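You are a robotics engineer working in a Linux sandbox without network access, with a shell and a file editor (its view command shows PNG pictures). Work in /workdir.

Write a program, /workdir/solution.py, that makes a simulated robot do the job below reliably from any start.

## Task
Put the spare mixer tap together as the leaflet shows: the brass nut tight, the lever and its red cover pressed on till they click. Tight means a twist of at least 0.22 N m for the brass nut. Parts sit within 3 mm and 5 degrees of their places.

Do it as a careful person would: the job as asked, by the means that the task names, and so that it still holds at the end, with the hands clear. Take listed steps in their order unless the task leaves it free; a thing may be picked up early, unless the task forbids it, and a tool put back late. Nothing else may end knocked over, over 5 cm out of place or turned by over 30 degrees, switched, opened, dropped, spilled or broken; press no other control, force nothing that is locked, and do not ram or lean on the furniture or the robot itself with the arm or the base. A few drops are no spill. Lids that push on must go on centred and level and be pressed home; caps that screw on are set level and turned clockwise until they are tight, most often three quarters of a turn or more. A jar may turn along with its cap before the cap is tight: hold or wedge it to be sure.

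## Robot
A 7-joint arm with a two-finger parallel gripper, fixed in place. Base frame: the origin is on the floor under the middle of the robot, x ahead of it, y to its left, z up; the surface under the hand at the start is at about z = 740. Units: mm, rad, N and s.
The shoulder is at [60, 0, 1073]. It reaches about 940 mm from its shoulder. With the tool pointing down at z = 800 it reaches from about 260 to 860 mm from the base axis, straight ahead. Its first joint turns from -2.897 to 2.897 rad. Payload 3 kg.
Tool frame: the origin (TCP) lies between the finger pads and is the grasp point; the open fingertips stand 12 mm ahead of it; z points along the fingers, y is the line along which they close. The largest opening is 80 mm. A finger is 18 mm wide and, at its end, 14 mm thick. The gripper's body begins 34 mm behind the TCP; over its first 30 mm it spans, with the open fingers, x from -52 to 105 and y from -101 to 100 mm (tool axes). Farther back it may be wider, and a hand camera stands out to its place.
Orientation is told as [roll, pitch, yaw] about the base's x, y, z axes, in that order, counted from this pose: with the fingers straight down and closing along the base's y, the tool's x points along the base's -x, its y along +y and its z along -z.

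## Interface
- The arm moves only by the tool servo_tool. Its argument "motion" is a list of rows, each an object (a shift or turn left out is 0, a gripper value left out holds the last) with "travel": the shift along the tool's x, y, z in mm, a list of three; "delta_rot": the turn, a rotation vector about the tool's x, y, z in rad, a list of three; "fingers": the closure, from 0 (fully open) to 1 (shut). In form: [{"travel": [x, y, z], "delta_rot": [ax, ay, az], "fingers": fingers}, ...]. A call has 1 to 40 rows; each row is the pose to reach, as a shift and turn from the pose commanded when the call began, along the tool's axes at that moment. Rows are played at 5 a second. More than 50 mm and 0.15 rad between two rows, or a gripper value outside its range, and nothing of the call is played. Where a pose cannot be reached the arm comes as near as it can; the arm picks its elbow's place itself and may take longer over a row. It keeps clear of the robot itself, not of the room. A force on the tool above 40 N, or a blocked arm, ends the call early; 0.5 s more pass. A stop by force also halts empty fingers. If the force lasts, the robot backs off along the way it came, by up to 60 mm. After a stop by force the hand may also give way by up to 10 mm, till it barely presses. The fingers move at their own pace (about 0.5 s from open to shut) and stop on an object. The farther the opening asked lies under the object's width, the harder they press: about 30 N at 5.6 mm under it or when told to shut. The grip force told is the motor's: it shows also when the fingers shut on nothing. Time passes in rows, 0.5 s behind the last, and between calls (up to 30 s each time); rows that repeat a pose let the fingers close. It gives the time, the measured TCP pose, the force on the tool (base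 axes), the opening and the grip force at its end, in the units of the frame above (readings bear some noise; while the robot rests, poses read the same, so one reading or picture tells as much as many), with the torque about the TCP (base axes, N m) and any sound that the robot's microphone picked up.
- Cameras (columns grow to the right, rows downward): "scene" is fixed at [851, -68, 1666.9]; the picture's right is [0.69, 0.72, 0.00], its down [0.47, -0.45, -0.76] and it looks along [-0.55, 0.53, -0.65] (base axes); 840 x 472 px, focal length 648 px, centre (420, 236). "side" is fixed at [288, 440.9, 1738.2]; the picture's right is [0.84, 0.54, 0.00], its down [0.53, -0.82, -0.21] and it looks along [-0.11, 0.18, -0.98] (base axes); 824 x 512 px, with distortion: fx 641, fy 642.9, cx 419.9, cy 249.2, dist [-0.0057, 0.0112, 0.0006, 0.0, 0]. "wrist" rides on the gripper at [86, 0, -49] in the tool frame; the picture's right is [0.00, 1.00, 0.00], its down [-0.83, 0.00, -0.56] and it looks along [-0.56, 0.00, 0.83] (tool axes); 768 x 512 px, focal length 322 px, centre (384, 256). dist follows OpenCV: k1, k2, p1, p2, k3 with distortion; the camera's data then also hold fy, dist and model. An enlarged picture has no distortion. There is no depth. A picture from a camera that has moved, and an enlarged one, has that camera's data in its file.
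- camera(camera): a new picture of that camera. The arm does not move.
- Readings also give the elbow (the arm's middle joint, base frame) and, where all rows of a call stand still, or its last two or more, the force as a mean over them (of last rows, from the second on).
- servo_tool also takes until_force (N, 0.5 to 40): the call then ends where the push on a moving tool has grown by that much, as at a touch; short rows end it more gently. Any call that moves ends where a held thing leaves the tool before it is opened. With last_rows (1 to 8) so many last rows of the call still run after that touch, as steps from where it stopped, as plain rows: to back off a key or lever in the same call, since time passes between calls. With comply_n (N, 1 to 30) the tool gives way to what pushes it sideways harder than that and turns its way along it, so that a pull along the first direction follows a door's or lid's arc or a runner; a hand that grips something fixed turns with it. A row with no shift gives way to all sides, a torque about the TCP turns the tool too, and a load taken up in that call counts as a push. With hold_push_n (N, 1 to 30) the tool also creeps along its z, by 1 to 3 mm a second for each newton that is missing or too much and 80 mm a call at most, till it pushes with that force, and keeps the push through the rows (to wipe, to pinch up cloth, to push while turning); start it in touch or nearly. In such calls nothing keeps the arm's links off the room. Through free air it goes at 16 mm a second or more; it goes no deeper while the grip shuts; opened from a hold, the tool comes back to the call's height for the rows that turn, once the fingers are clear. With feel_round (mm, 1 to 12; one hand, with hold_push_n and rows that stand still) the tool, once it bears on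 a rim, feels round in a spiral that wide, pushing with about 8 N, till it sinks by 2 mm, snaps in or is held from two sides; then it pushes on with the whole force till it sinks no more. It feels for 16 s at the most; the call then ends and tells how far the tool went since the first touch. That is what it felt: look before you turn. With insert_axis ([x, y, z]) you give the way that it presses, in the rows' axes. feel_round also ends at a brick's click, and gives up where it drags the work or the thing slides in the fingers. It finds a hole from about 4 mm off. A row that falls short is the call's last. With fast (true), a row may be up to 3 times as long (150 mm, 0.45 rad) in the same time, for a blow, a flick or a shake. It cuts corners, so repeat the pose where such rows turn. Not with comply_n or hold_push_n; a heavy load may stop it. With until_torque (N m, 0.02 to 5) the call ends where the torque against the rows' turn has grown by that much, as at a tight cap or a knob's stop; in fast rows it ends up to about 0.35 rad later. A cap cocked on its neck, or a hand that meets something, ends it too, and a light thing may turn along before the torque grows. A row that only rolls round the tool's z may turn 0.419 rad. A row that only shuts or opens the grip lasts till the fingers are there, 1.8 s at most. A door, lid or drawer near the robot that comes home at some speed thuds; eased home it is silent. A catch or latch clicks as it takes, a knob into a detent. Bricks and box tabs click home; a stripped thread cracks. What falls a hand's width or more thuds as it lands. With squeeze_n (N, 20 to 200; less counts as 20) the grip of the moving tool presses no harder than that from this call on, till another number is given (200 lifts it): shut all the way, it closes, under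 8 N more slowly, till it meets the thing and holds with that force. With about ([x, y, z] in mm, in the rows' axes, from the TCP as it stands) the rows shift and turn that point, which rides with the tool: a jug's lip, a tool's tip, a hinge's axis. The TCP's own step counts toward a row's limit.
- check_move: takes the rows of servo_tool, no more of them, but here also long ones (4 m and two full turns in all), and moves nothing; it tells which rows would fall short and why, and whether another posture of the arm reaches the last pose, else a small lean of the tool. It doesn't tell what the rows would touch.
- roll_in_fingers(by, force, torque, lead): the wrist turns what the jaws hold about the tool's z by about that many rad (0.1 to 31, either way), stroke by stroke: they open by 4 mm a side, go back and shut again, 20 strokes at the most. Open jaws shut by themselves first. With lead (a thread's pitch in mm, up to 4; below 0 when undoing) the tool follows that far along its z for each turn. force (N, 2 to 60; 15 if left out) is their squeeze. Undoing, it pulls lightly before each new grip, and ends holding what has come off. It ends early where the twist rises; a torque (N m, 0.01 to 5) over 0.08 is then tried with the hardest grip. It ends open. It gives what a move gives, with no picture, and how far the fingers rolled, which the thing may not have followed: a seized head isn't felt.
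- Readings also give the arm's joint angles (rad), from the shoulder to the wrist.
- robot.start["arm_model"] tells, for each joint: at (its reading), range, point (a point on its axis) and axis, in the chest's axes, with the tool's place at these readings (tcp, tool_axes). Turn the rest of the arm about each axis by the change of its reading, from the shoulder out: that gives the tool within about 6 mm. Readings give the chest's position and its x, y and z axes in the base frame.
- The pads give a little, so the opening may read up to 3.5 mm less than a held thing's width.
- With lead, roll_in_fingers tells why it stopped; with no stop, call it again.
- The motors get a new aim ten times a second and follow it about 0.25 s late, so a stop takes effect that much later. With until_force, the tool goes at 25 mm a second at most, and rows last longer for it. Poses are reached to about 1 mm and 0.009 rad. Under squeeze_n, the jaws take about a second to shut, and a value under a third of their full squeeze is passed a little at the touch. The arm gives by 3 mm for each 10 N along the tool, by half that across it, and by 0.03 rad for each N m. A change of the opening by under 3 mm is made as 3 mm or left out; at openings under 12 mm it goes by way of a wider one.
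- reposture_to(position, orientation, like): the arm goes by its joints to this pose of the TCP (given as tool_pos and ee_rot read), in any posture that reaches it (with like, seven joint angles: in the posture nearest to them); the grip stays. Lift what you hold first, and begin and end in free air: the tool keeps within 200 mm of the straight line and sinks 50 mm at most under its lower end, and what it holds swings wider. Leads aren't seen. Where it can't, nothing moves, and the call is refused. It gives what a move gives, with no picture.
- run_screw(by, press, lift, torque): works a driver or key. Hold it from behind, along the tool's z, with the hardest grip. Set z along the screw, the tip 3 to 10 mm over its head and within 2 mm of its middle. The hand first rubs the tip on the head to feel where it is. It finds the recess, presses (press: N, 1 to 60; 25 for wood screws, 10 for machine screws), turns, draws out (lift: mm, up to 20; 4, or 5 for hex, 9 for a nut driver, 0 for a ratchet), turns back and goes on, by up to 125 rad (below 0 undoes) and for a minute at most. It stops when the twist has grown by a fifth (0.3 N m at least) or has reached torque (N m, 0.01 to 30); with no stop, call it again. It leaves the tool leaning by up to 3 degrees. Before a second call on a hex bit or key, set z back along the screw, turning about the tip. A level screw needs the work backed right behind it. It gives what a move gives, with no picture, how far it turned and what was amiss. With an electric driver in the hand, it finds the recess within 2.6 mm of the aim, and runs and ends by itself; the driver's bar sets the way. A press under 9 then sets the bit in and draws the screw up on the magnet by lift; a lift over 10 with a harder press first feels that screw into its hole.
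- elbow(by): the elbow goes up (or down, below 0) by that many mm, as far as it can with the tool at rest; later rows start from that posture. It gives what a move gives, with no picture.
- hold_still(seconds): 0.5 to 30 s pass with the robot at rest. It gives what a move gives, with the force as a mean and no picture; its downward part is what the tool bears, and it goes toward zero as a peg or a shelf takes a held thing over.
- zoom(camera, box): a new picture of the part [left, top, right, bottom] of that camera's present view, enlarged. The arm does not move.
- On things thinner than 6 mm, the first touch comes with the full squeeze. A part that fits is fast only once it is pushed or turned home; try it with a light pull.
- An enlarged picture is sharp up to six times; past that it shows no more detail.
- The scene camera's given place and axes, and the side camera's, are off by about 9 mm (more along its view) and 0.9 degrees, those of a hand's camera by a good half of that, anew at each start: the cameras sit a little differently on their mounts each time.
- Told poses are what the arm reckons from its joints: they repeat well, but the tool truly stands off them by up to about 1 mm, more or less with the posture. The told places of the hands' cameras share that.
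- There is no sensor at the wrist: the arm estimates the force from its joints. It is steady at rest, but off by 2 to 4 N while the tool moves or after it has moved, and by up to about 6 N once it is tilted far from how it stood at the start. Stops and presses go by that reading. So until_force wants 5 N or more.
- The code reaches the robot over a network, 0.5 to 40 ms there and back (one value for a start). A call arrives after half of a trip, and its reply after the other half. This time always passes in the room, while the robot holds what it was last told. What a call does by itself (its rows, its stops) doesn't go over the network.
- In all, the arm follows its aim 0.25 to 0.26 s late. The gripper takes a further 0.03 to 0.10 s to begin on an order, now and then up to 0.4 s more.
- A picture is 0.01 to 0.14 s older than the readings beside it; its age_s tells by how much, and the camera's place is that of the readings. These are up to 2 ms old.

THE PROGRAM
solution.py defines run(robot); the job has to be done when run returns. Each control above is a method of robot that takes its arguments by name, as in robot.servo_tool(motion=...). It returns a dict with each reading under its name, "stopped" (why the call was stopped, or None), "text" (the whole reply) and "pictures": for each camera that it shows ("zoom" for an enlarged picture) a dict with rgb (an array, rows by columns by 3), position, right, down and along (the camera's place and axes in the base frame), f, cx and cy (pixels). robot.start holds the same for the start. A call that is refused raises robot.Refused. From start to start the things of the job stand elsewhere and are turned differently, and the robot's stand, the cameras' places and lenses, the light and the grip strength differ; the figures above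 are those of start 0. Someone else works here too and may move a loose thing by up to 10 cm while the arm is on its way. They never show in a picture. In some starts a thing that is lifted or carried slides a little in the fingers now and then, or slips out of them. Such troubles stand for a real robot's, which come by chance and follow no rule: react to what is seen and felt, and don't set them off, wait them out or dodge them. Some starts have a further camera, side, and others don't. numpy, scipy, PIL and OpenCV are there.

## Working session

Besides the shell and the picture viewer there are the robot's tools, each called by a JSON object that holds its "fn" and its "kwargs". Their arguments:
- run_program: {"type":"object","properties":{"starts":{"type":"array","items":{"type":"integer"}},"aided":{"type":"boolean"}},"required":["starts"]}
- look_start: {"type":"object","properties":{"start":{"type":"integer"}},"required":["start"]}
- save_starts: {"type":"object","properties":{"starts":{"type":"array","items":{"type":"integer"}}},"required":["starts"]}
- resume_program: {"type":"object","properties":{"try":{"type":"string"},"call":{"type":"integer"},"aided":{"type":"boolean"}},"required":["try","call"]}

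Start 0 reads:
clock: 0.0
tool_pos: [-49.6, 376.6, 1080.2]
ee_rot: [-0.002, 0.0, -0.002]
wrist_force: [0.0, 0.0, 0.0]
wrist_torque: [0.0, 0.0, 0.0]
gripper_width: 80.0
gripper_force: 0.1
joint angles: [1.51, -0.51, 0.316, 2.531, 0.171, 1.108, 1.712]
elbow: [28.9, -84.1, 1386.8]
chest position: [-0.1, -0.1, 1073.1]
chest axes: [[1.0, -0.0004, 0.0], [0.0004, 1.0, 0.0], [0.0, 0.0, 1.0]]
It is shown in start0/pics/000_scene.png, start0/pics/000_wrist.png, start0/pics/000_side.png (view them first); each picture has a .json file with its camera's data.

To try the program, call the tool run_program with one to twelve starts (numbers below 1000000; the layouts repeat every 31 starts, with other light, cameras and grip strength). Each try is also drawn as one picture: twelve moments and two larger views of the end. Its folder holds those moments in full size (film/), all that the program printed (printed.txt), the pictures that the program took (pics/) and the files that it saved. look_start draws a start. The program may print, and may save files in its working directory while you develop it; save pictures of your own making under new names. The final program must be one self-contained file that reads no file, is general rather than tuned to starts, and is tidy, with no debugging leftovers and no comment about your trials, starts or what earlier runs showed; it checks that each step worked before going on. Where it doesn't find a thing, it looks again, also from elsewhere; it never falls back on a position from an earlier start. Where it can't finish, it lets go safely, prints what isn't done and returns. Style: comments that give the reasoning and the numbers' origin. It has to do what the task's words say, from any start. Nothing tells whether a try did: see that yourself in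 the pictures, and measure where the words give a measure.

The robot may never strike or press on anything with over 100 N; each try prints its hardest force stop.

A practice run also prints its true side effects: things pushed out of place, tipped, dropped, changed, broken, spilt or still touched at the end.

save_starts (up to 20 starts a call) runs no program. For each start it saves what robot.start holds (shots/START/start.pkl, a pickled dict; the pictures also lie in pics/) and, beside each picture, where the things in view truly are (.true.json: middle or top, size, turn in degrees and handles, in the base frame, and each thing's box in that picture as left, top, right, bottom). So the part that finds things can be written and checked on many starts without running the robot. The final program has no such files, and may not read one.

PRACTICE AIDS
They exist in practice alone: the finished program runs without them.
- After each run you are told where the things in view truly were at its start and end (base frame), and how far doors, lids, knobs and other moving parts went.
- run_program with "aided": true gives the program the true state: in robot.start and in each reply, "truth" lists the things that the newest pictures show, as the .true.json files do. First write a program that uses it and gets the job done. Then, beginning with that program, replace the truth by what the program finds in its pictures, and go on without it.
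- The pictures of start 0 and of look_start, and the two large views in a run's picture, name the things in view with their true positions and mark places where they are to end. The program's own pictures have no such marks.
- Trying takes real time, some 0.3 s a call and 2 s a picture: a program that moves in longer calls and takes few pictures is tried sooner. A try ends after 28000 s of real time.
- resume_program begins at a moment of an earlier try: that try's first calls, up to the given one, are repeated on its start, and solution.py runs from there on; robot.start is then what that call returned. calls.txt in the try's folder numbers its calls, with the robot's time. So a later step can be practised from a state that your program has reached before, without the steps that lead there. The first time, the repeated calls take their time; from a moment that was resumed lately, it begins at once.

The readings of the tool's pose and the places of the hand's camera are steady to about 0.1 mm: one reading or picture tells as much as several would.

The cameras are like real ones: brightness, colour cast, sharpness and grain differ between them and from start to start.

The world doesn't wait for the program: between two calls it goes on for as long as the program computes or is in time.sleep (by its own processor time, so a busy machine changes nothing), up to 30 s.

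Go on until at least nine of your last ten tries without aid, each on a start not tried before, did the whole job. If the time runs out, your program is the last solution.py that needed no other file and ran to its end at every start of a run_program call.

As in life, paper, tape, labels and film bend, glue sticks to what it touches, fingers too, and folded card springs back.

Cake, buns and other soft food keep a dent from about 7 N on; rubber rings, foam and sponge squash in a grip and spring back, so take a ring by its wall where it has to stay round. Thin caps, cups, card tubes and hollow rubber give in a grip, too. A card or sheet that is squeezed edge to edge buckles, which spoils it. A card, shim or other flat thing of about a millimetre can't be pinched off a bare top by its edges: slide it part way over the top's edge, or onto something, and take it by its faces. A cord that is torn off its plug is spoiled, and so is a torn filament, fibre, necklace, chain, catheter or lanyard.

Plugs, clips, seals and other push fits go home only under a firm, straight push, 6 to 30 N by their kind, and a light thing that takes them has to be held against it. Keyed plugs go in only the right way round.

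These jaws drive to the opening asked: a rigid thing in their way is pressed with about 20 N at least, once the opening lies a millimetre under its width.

```bash
cd /workdir; ls -laR . | head -50; for f in start0/pics/*.json; do echo $f; cat $f; echo; done; nproc; free -g
```

```text
.:
total 16
drwxr-xr-x  4 agent agent 4096 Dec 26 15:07 .
drwxr-xr-x 22 root  root  4096 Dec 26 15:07 ..
drwxr-xr-x  2 agent agent 4096 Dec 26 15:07 pics
drwxr-xr-x  3 agent agent 4096 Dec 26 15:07 start0

./pics:
total 8
drwxr-xr-x 2 agent agent 4096 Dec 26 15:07 .
drwxr-xr-x 4 agent agent 4096 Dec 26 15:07 ..

./start0:
total 12
drwxr-xr-x 3 agent agent 4096 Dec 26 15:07 .
drwxr-xr-x 4 agent agent 4096 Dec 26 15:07 ..
drwxr-xr-x 2 agent agent 4096 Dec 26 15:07 pics

./start0/pics:
total 1720
drwxr-xr-x 2 agent agent   4096 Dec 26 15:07 .
drwxr-xr-x 3 agent agent   4096 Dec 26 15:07 ..
-rw-r--r-- 1 agent agent    193 Jan  1  1970 000_scene.json
-rw-r--r-- 1 agent agent 621248 Jan  1  1970 000_scene.png
-rw-r--r-- 1 agent agent    268 Jan  1  1970 000_side.json
-rw-r--r-- 1 agent agent 548970 Jan  1  1970 000_side.png
-rw-r--r-- 1 agent agent    192 Jan  1  1970 000_wrist.json
-rw-r--r-- 1 agent agent 561561 Jan  1  1970 000_wrist.png
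start0/pics/000_scene.json
{"position": [851.0, -68.0, 1666.9], "right": [0.6928, 0.7212, 0.0], "down": [0.4695, -0.451, -0.7591], "along": [-0.5474, 0.5259, -0.651], "f": 648.4, "cx": 420.0, "cy": 236.0, "age_s": 0.043}
start0/pics/000_side.json
{"position": [288.0, 440.9, 1738.2], "right": [0.8419, 0.5397, 0.0], "down": [0.5275, -0.8228, -0.2114], "along": [-0.1141, 0.178, -0.9774], "f": 641.0, "cx": 419.9, "cy": 249.2, "fy": 642.9, "dist": [-0.0057, 0.0112, 0.0006, 0.0, 0], "model": "radial", "age_s": 0.05}
start0/pics/000_wrist.json
{"position": [-135.1, 377.6, 1129.2], "right": [0.0008, 1.0, -0.002], "down": [0.8264, 0.0005, 0.563], "along": [0.563, -0.0021, -0.8264], "f": 321.9, "cx": 384.0, "cy": 256.0, "age_s": 0.036}
2
               total        used        free      shared  buff/cache   available
Mem:               3           0           3           0           0           3
Swap:              0           0           0
```

View /workdir/start0/pics/000_scene.png

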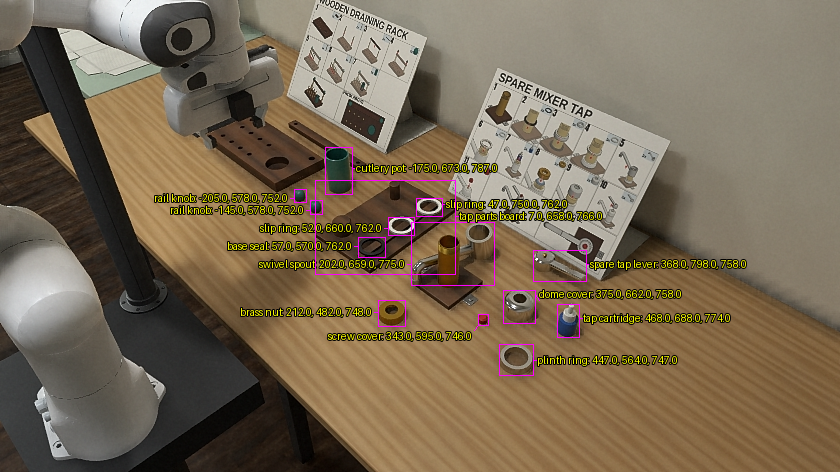

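View /workdir/start0/pics/000_wrist.png

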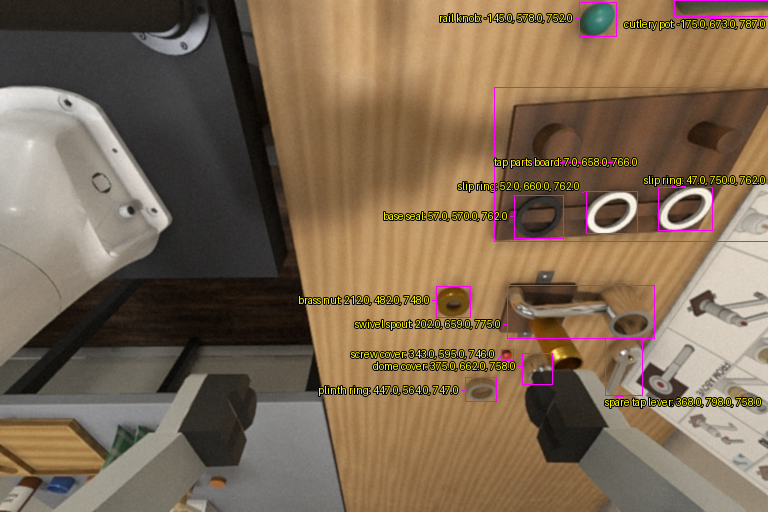

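View /workdir/start0/pics/000_side.png

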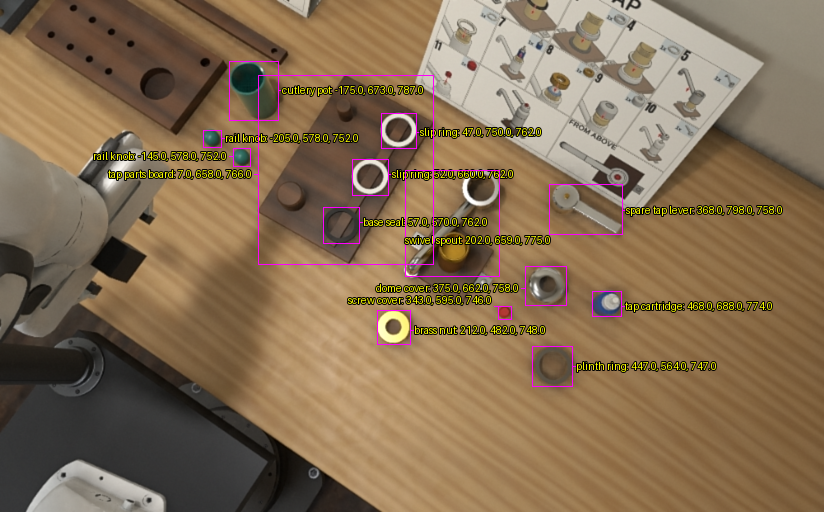

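{"fn": "save_starts", "kwargs": {"starts": [0,1,2,3,4,5,6,7,8,9,10,11,12,13,14,15]}}

```text
shots/0: start.pkl, pics/000_scene.true.json, pics/000_wrist.true.json, pics/000_side.true.json
shots/1: start.pkl, pics/000_scene.true.json, pics/000_wrist.true.json, pics/000_side.true.json
shots/2: start.pkl, pics/000_scene.true.json, pics/000_wrist.true.json, pics/000_side.true.json
shots/3: start.pkl, pics/000_scene.true.json, pics/000_wrist.true.json, pics/000_side.true.json
shots/4: start.pkl, pics/000_scene.true.json, pics/000_wrist.true.json, pics/000_side.true.json
shots/5: start.pkl, pics/000_scene.true.json, pics/000_wrist.true.json, pics/000_side.true.json
shots/6: start.pkl, pics/000_scene.true.json, pics/000_wrist.true.json, pics/000_side.true.json
shots/7: start.pkl, pics/000_scene.true.json, pics/000_wrist.true.json, pics/000_side.true.json
shots/8: start.pkl, pics/000_scene.true.json, pics/000_wrist.true.json, pics/000_side.true.json
shots/9: start.pkl, pics/000_scene.true.json, pics/000_wrist.true.json, pics/000_side.true.json
shots/10: start.pkl, pics/000_scene.true.json, pics/000_wrist.true.json, pics/000_side.true.json
shots/11: start.pkl, pics/000_scene.true.json, pics/000_wrist.true.json, pics/000_side.true.json
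shots/12: start.pkl, pics/000_scene.true.json, pics/000_wrist.true.json, pics/000_side.true.json
shots/13: start.pkl, pics/000_scene.true.json, pics/000_wrist.true.json, pics/000_side.true.json
shots/14: start.pkl, pics/000_scene.true.json, pics/000_wrist.true.json, pics/000_side.true.json
shots/15: start.pkl, pics/000_scene.true.json, pics/000_wrist.true.json, pics/000_side.true.json
```

```bash
cd /workdir; cat > solution.py <<'E'
import pickle
def run(robot):
    print({k:v for k,v in robot.start.items() if k!='pictures'})
    for box in ([440,60,680,290],[480,70,580,150],[560,100,670,190],[460,120,570,210],[540,150,650,240],[450,170,620,290],[400,210,520,320],[490,240,610,380],[320,170,460,280]):
        r=robot.zoom(camera='scene',box=box)
    print(r['text'])
    for box in ([410,0,770,210],[390,160,520,290],[510,170,640,330],[360,290,590,400]):
        r=robot.zoom(camera='side',box=box)
    print(dir(robot))
E
```

```text
(no output)
```

{"fn": "run_program", "kwargs": {"starts": [0], "aided": true}}

```text
start 0: the program ran to its end; ended at 0 s after 13 calls; force stops 0; side effects: none; picture: runs/002_start0/film.png
truly, at the start (base frame, mm): base seal middle [57.0, 570.0, 762.0], turned 3.0 degrees; plinth ring middle [447.0, 564.0, 747.0], turned 13.0 degrees; slip ring middle [52.0, 660.0, 762.0], turned 3.0 degrees; swivel spout middle [202.0, 659.0, 775.0], turned 82.0 degrees; slip ring middle [47.0, 750.0, 762.0], turned 3.0 degrees; tap cartridge middle [468.0, 688.0, 774.0], turned -149.0 degrees; dome cover middle [375.0, 662.0, 758.0], turned -22.0 degrees; brass nut middle [212.0, 482.0, 748.0], turned -83.0 degrees; spare tap lever middle [368.0, 798.0, 758.0], turned 177.0 degrees; screw cover middle [343.0, 595.0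, 746.0], turned -159.0 degrees; rail knob middle [-145.0, 578.0, 752.0], turned 0.0 degrees; rail knob middle [-205.0, 578.0, 752.0], turned 0.0 degrees; tap parts board middle [7.0, 658.0, 766.0], turned 3.0 degrees; cutlery pot middle [-175.0, 673.0, 787.0], turned 0.0 degrees
truly, at the end (base frame, mm): base seal middle [57.0, 570.0, 762.0], turned 3.0 degrees; plinth ring middle [447.0, 564.0, 747.0], turned 13.0 degrees; slip ring middle [52.0, 660.0, 762.0], turned 3.0 degrees; swivel spout middle [202.0, 659.0, 775.0], turned 82.0 degrees; slip ring middle [47.0, 750.0, 762.0], turned 3.0 degrees; tap cartridge middle [468.0, 688.0, 774.0], turned -149.0 degrees; dome cover middle [375.0, 662.0, 758.0], turned -22.0 degrees; brass nut middle [212.0, 482.0, 748.0], turned -83.0 degrees; spare tap lever middle [368.0, 798.0, 758.0], turned 177.0 degrees; screw cover middle [343.0, 595.0, 746.0], turned -159.0 degrees; rail knob middle [-145.0, 578.0, 752.0], turned 0.0 degrees; rail knob middle [-205.0, 578.0, 752.0], turned 0.0 degrees; tap parts board middle [7.0, 658.0, 766.0], turned 3.0 degrees; cutlery pot middle [-175.0, 673.0, 787.0], turned 0.0 degrees
 688.0, 774.0], 'size': [35.0, 34.0, 68.0], 'yaw': -149.0, 'tilt': 0, 'foot_top_z': [740.0, 808.0]}, {'name': 'dome cover', 'centre': [375.0, 662.0, 758.0], 'size': [58.0, 58.0, 36.0], 'yaw': -22.0, 'tilt': 0, 'foot_top_z': [740.0, 776.0]}, {'name': 'brass nut', 'centre': [212.0, 482.0, 748.0], 'size': [50.0, 50.0, 17.0], 'yaw': -83.0, 'tilt': 0, 'foot_top_z': [740.0, 757.0]}, {'name': 'spare tap lever', 'centre': [368.0, 798.0, 758.0], 'size': [119.0, 43.0, 36.0], 'yaw': 177.0, 'tilt': 0, 'foot_top_z': [740.0, 776.0]}, {'name': 'screw cover', 'centre': [343.0, 595.0, 746.0], 'size': [18.0, 18.0, 13.0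], 'yaw': -159.0, 'tilt': 0, 'foot_top_z': [740.0, 753.0]}, {'name': 'rail knob', 'centre': [-145.0, 578.0, 752.0], 'size': [24.0, 23.0, 25.0], 'yaw': 0.0, 'tilt': 0, 'foot_top_z': [740.0, 765.0]}, {'name': 'rail knob', 'centre': [-205.0, 578.0, 752.0], 'size': [24.0, 23.0, 25.0], 'yaw': 0.0, 'tilt': 0, 'foot_top_z': [740.0, 765.0]}, {'name': 'tap parts board', 'centre': [7.0, 658.0, 766.0], 'size': [170.0, 270.0, 52.0], 'yaw': 3.0, 'tilt': 0, 'foot_top_z': [740.0, 792.0]}, {'name': 'cutlery pot', 'centre': [-175.0, 673.0, 787.0], 'size': [55.0, 55.0, 95.0], 'yaw': 0.0, 'tilt': 0, 'foot_top_z': [740.0, 835.0]}], 'arm_model': {'at': [1.51058, -0.51033, 0.31538, 2.53055, 0.17034, 1.10811, 1.71182], 'range': [[-2.86234, 2.86234], [-1.72788, 1.72788], [-2.86234, 2.86234], [0.10472, 3.03687], [-2.86234, 2.86234], [-0.57596, 3.12414], [-3.64774, 2.07694]], 'point': [[60.0, 0.0, 0.0], [60.0, 0.0, 0.0], [50.7, -154.1, 275.7], [29.3, -84.2, 314.0], [-37.6, 289.8, 214.6], [-37.6, 289.8, 214.6], [-49.9, 376.7, 107.4]], 'axis': [[0.0, 0.0, 1.0], [-0.9982, 0.0603, 0.0], [-0.0294, -0.4876, 0.8726], [-0.9653, -0.2129, -0.1515], [-0.1248, 0.8852, -0.4482], [-0.9902, -0.1396, 0.0001], [0.0002, -0.002, -1.0]], 'slides': [False, False, False, False, False, False, False], 'tcp': [-49.8, 376.5, 7.4], 'tool_axes': [[-1.0, 0.0009, -0.0002], [0.0009, 1.0, -0.002], [0.0002, -0.002, -1.0]]}}
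4.29 times; it has an f, cx and cy of its own
['Refused', '__class__', '__delattr__', '__dict__', '__dir__', '__doc__', '__eq__', '__firstlineno__', '__format__', '__ge__', '__getattr__', '__getattribute__', '__getstate__', '__gt__', '__hash__', '__init__', '__init_subclass__', '__le__', '__lt__', '__module__', '__ne__', '__new__', '__reduce__', '__reduce_ex__', '__repr__', '__setattr__', '__sizeof__', '__static_attributes__', '__str__', '__subclasshook__', '__weakref__', '_answer', '_n', 'start']
```

```bash
cd /workdir; ls -R runs | head -80; cat runs/002_start0/printed.txt | cut -c1-3500; cat shots/0/pics/000_scene.true.json
```

```text
runs:
002_start0

runs/002_start0:
calls.txt
film
film.png
pics
printed.txt
solution.py

runs/002_start0/film:
00_0s.png
01_0s.png
02_0s.png
03_0s.png
04_0s.png
05_0s.png
06_0s.png
07_0s.png
08_0s.png
09_0s.png
10_0s.png
11_0s.png

runs/002_start0/pics:
000_scene.json
000_scene.png
000_side.json
000_side.png
000_wrist.json
000_wrist.png
001_zoom.json
001_zoom.png
002_zoom.json
002_zoom.png
003_zoom.json
003_zoom.png
004_zoom.json
004_zoom.png
005_zoom.json
005_zoom.png
006_zoom.json
006_zoom.png
007_zoom.json
007_zoom.png
008_zoom.json
008_zoom.png
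009_zoom.json
009_zoom.png
010_zoom.json
010_zoom.png
011_zoom.json
011_zoom.png
012_zoom.json
012_zoom.png
013_zoom.json
013_zoom.png
{'stopped': None, 'text': 'clock: 0.0\ntool_pos: [-49.6, 376.6, 1080.2]\nee_rot: [-0.002, 0.0, -0.002]\nwrist_force: [0.0, 0.0, 0.0]\nwrist_torque: [0.0, 0.0, 0.0]\ngripper_width: 80.0\ngripper_force: 0.1\njoint angles: [1.51, -0.51, 0.316, 2.531, 0.171, 1.108, 1.712]\nelbow: [28.9, -84.1, 1386.8]\nchest position: [-0.1, -0.1, 1073.1]\nchest axes: [[1.0, -0.0004, 0.0], [0.0004, 1.0, 0.0], [0.0, 0.0, 1.0]]', 'clock': 0.0, 'tool_pos': [-49.6, 376.6, 1080.2], 'ee_rot': [-0.002, 0.0, -0.002], 'wrist_force': [0.0, 0.0, 0.0], 'wrist_torque': [0.0, 0.0, 0.0], 'gripper_width': 80.0, 'gripper_force': 0.1, 'joint angles': [1.51, -0.51, 0.316, 2.531, 0.171, 1.108, 1.712], 'elbow': [28.9, -84.1, 1386.8], 'chest position': [-0.1, -0.1, 1073.1], 'chest axes': [[1.0, -0.0004, 0.0], [0.0004, 1.0, 0.0], [0.0, 0.0, 1.0]], 'truth': [{'name': 'base seal', 'centre': [57.0, 570.0, 762.0], 'size': [57.0, 57.0, 5.0], 'yaw': 3.0, 'tilt': 0, 'foot_top_z': [760.0, 765.0]}, {'name': 'plinth ring', 'centre': [447.0, 564.0, 747.0], 'size': [59.0, 59.0, 14.0], 'yaw': 13.0, 'tilt': 0, 'foot_top_z': [740.0, 754.0]}, {'name': 'slip ring', 'centre': [52.0, 660.0, 762.0], 'size': [56.0, 56.0, 5.0], 'yaw': 3.0, 'tilt': 0, 'foot_top_z': [760.0, 765.0]}, {'name': 'swivel spout', 'centre': [202.0, 659.0, 775.0], 'size': [202.0, 55.0, 90.0], 'yaw': 82.0, 'tilt': 11, 'foot_top_z': [711.0, 839.0]}, {'name': 'slip ring', 'centre': [47.0, 750.0, 762.0], 'size': [56.0, 56.0, 5.0], 'yaw': 3.0, 'tilt': 0, 'foot_top_z': [760.0, 765.0]}, {'name': 'tap cartridge', 'centre': [468.0, 688.0, 774.0], 'size': [35.0, 34.0, 68.0], 'yaw': -149.0, 'tilt': 0, 'foot_top_z': [740.0, 808.0]}, {'name':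 'dome cover', 'centre': [375.0, 662.0, 758.0], 'size': [58.0, 58.0, 36.0], 'yaw': -22.0, 'tilt': 0, 'foot_top_z': [740.0, 776.0]}, {'name': 'brass nut', 'centre': [212.0, 482.0, 748.0], 'size': [50.0, 50.0, 17.0], 'yaw': -83.0, 'tilt': 0, 'foot_top_z': [740.0, 757.0]}, {'name': 'spare tap lever', 'centre': [368.0, 798.0, 758.0], 'size': [119.0, 43.0, 36.0], 'yaw': 177.0, 'tilt': 0, 'foot_top_z': [740.0, 776.0]}, {'name': 'screw cover', 'centre': [343.0, 595.0, 746.0], 'size': [18.0, 18.0, 13.0], 'yaw': -159.0, 'tilt': 0, 'foot_top_z': [740.0, 753.0]}, {'name': 'rail knob', 'centre': [-145.0, 578.0, 752.0], 'size': [24.0, 23.0, 25.0], 'yaw': 0.0, 'tilt': 0, 'foot_top_z': [740.0, 765.0]}, {'name': 'rail knob', 'centre': [-205.0, 578.0, 752.0], 'size': [24.0, 23.0, 25.0], 'yaw': 0.0, 'tilt': 0, 'foot_top_z': [740.0, 765.0]}, {'name': 'tap parts board', 'centre': [7.0, 658.0, 766.0], 'size': [170.0, 270.0, 52.0], 'yaw': 3.0, 'tilt': 0, 'foot_top_z': [740.0, 792.0]}, {'name': 'cutlery pot', 'centre': [-175.0, 673.0, 787.0], 'size': [55.0, 55.0, 95.0], 'yaw': 0.0, 'tilt': 0, 'foot_top_z': [740.0, 835.0]}], 'arm_model': {'at': [1.51058, -0.51033, 0.31538, 2.53055, 0.17034, 1.10811, 1.71182], 'range': [[-2.86234, 2.86234], [-1.72788, 1.72788], [-2.86234, 2.86234], [0.10472, 3.03687], [-2.86234, 2.86234], [-0.57596, 3.12414], [-3.64774, 2.07694]], 'point': [[60.0, 0.0, 0.0], [60.0, 0.0, 0.0], [50.7, -154.1, 275.7], [29.3, -84.2, 314.0], [-37.6, 289.8, 214.6], [-37.6, 289.8, 214.6], [-49.9, 376.7, 107.4]], 'axis': [[0.0, 0.0, 1.0], [-0.9982, 0.0603, 0.0], [-0.0294, -0.4876, 0.8726], [-0.9653, -0.2129, -0.1515], [-0.1248, 0.8852, -0.4482], [-0.9902, -0.1396, 0.0001], [0.0002, -0.002, -1.0]], 'slides': [False, False, False, False, False, False, False], 'tcp': [-49.8, 376.5, 7.4], 'tool_axes':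 [[-1.0, 0.0009, -0.00
4.29 times; it has an f, cx and cy of its own
['Refused', '__class__', '__delattr__', '__dict__', '__dir__', '__doc__', '__eq__', '__firstlineno__', '__format__', '__ge__', '__getattr__', '__getattribute__', '__getstate__', '__gt__', '__hash__', '__init__', '__init_subclass__', '__le__', '__lt__', '__module__', '__ne__', '__new__', '__reduce__', '__reduce_ex__', '__repr__', '__setattr__', '__sizeof__', '__static_attributes__', '__str__', '__subclasshook__', '__weakref__', '_answer', '_n', 'start']
{"time_s": 0.0, "things": [{"name": "base seal", "centre": [57.0, 570.0, 762.0], "size": [57.0, 57.0, 5.0], "yaw": 3.0, "tilt": 0, "foot_top_z": [760.0, 765.0], "box": [358, 237, 385, 257]}, {"name": "plinth ring", "centre": [447.0, 564.0, 747.0], "size": [59.0, 59.0, 14.0], "yaw": 13.0, "tilt": 0, "foot_top_z": [740.0, 754.0], "box": [499, 344, 533, 375]}, {"name": "slip ring", "centre": [52.0, 660.0, 762.0], "size": [56.0, 56.0, 5.0], "yaw": 3.0, "tilt": 0, "foot_top_z": [760.0, 765.0], "box": [388, 217, 414, 235]}, {"name": "swivel spout", "centre": [202.0, 659.0, 775.0], "size": [202.0, 55.0, 90.0], "yaw": 82.0, "tilt": 11, "foot_top_z": [711.0, 839.0], "box": [411, 222, 494, 285]}, {"name": "slip ring", "centre": [47.0, 750.0, 762.0], "size": [56.0, 56.0, 5.0], "yaw": 3.0, "tilt": 0, "foot_top_z": [760.0, 765.0], "box": [416, 198, 442, 216]}, {"name": "tap cartridge", "centre": [468.0, 688.0, 774.0], "size": [35.0, 34.0, 68.0], "yaw": -149.0, "tilt": 0, "foot_top_z": [740.0, 808.0], "box": [557, 304, 579, 337]}, {"name": "dome cover", "centre": [375.0, 662.0, 758.0], "size": [58.0, 58.0, 36.0], "yaw": -22.0, "tilt": 0, "foot_top_z": [740.0, 776.0], "box": [503, 290, 535, 323]}, {"name": "brass nut", "centre": [212.0, 482.0, 748.0], "size": [50.0, 50.0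, 17.0], "yaw": -83.0, "tilt": 0, "foot_top_z": [740.0, 757.0], "box": [378, 300, 405, 326]}, {"name": "spare tap lever", "centre": [368.0, 798.0, 758.0], "size": [119.0, 43.0, 36.0], "yaw": 177.0, "tilt": 0, "foot_top_z": [740.0, 776.0], "box": [533, 250, 586, 281]}, {"name": "screw cover", "centre": [343.0, 595.0, 746.0], "size": [18.0, 18.0, 13.0], "yaw": -159.0, "tilt": 0, "foot_top_z": [740.0, 753.0], "box": [478, 314, 488, 325]}, {"name": "rail knob", "centre": [-145.0, 578.0, 752.0], "size": [24.0, 23.0, 25.0], "yaw": 0.0, "tilt": 0, "foot_top_z": [740.0, 765.0], "box": [310, 200, 322, 214]}, {"name": "rail knob", "centre": [-205.0, 578.0, 752.0], "size": [24.0, 23.0, 25.0], "yaw": 0.0, "tilt": 0, "foot_top_z": [740.0, 765.0], "box": [294, 189, 306, 202]}, {"name": "tap parts board", "centre": [7.0, 658.0, 766.0], "size": [170.0, 270.0, 52.0], "yaw": 3.0, "tilt": 0, "foot_top_z": [740.0, 792.0], "box": [315, 180, 455, 274]}, {"name": "cutlery pot", "centre": [-175.0, 673.0, 787.0], "size": [55.0, 55.0, 95.0], "yaw": 0.0, "tilt": 0, "foot_top_z": [740.0, 835.0], "box": [325, 147, 352, 194]}]}
```

View /workdir/runs/002_start0/pics/001_zoom.png

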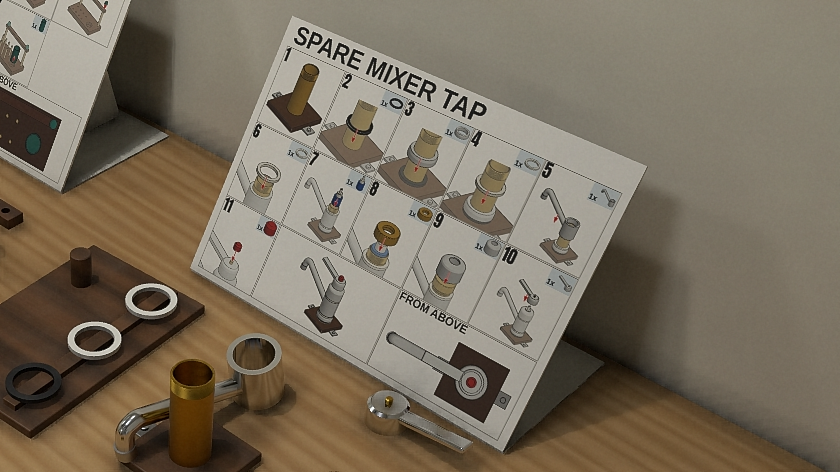

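View /workdir/runs/002_start0/pics/010_zoom.png

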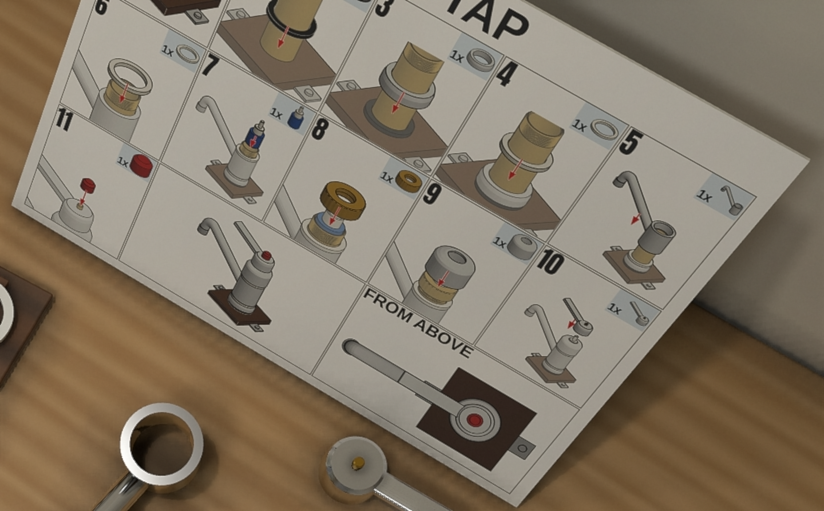

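View /workdir/runs/002_start0/pics/007_zoom.png

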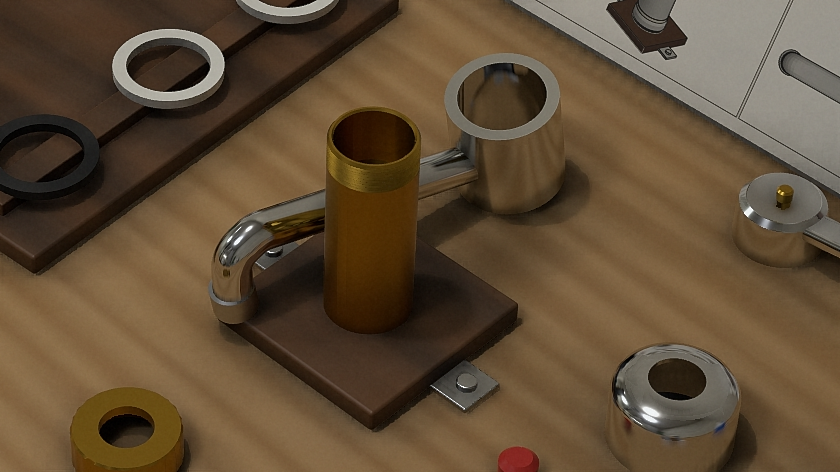

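View /workdir/runs/002_start0/pics/008_zoom.png

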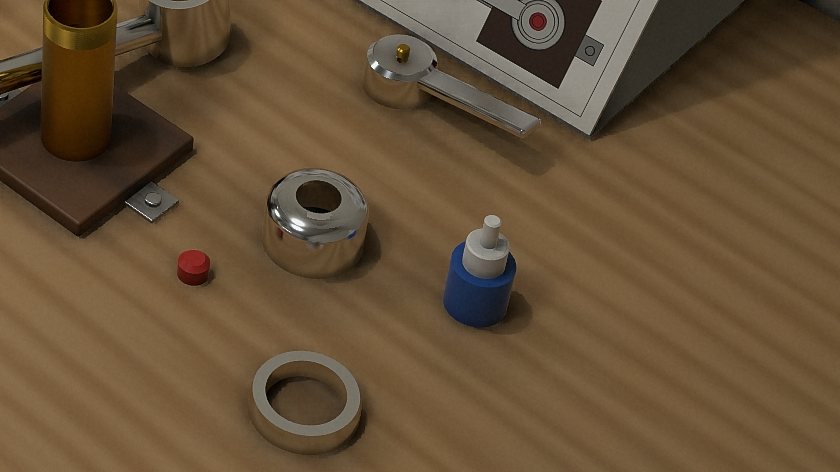

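```bash
cd /workdir; python3 -c "
from PIL import Image
ims=[Image.open(f'runs/002_start0/pics/00{i}_zoom.png') for i in (2,3,4,5,6,9)]
W,H=ims[0].size
m=Image.new('RGB',(2*W,3*H))
for i,im in enumerate(ims): m.paste(im,((i%2)*W,(i//2)*H))
m.save('pics/m1.png')
ims=[Image.open(f'shots/{i}/pics/000_scene.png') for i in range(1,9)]
print([im.size for im in ims])
m=Image.new('RGB',(2*W,4*H))
for i,im in enumerate(ims): m.paste(im.resize((W,H)),((i%2)*W,(i//2)*H))
m.save('pics/m2.png')
"
```

```text
[(840, 472), (840, 472), (840, 472), (840, 472), (840, 472), (840, 472), (840, 472), (840, 472)]
```

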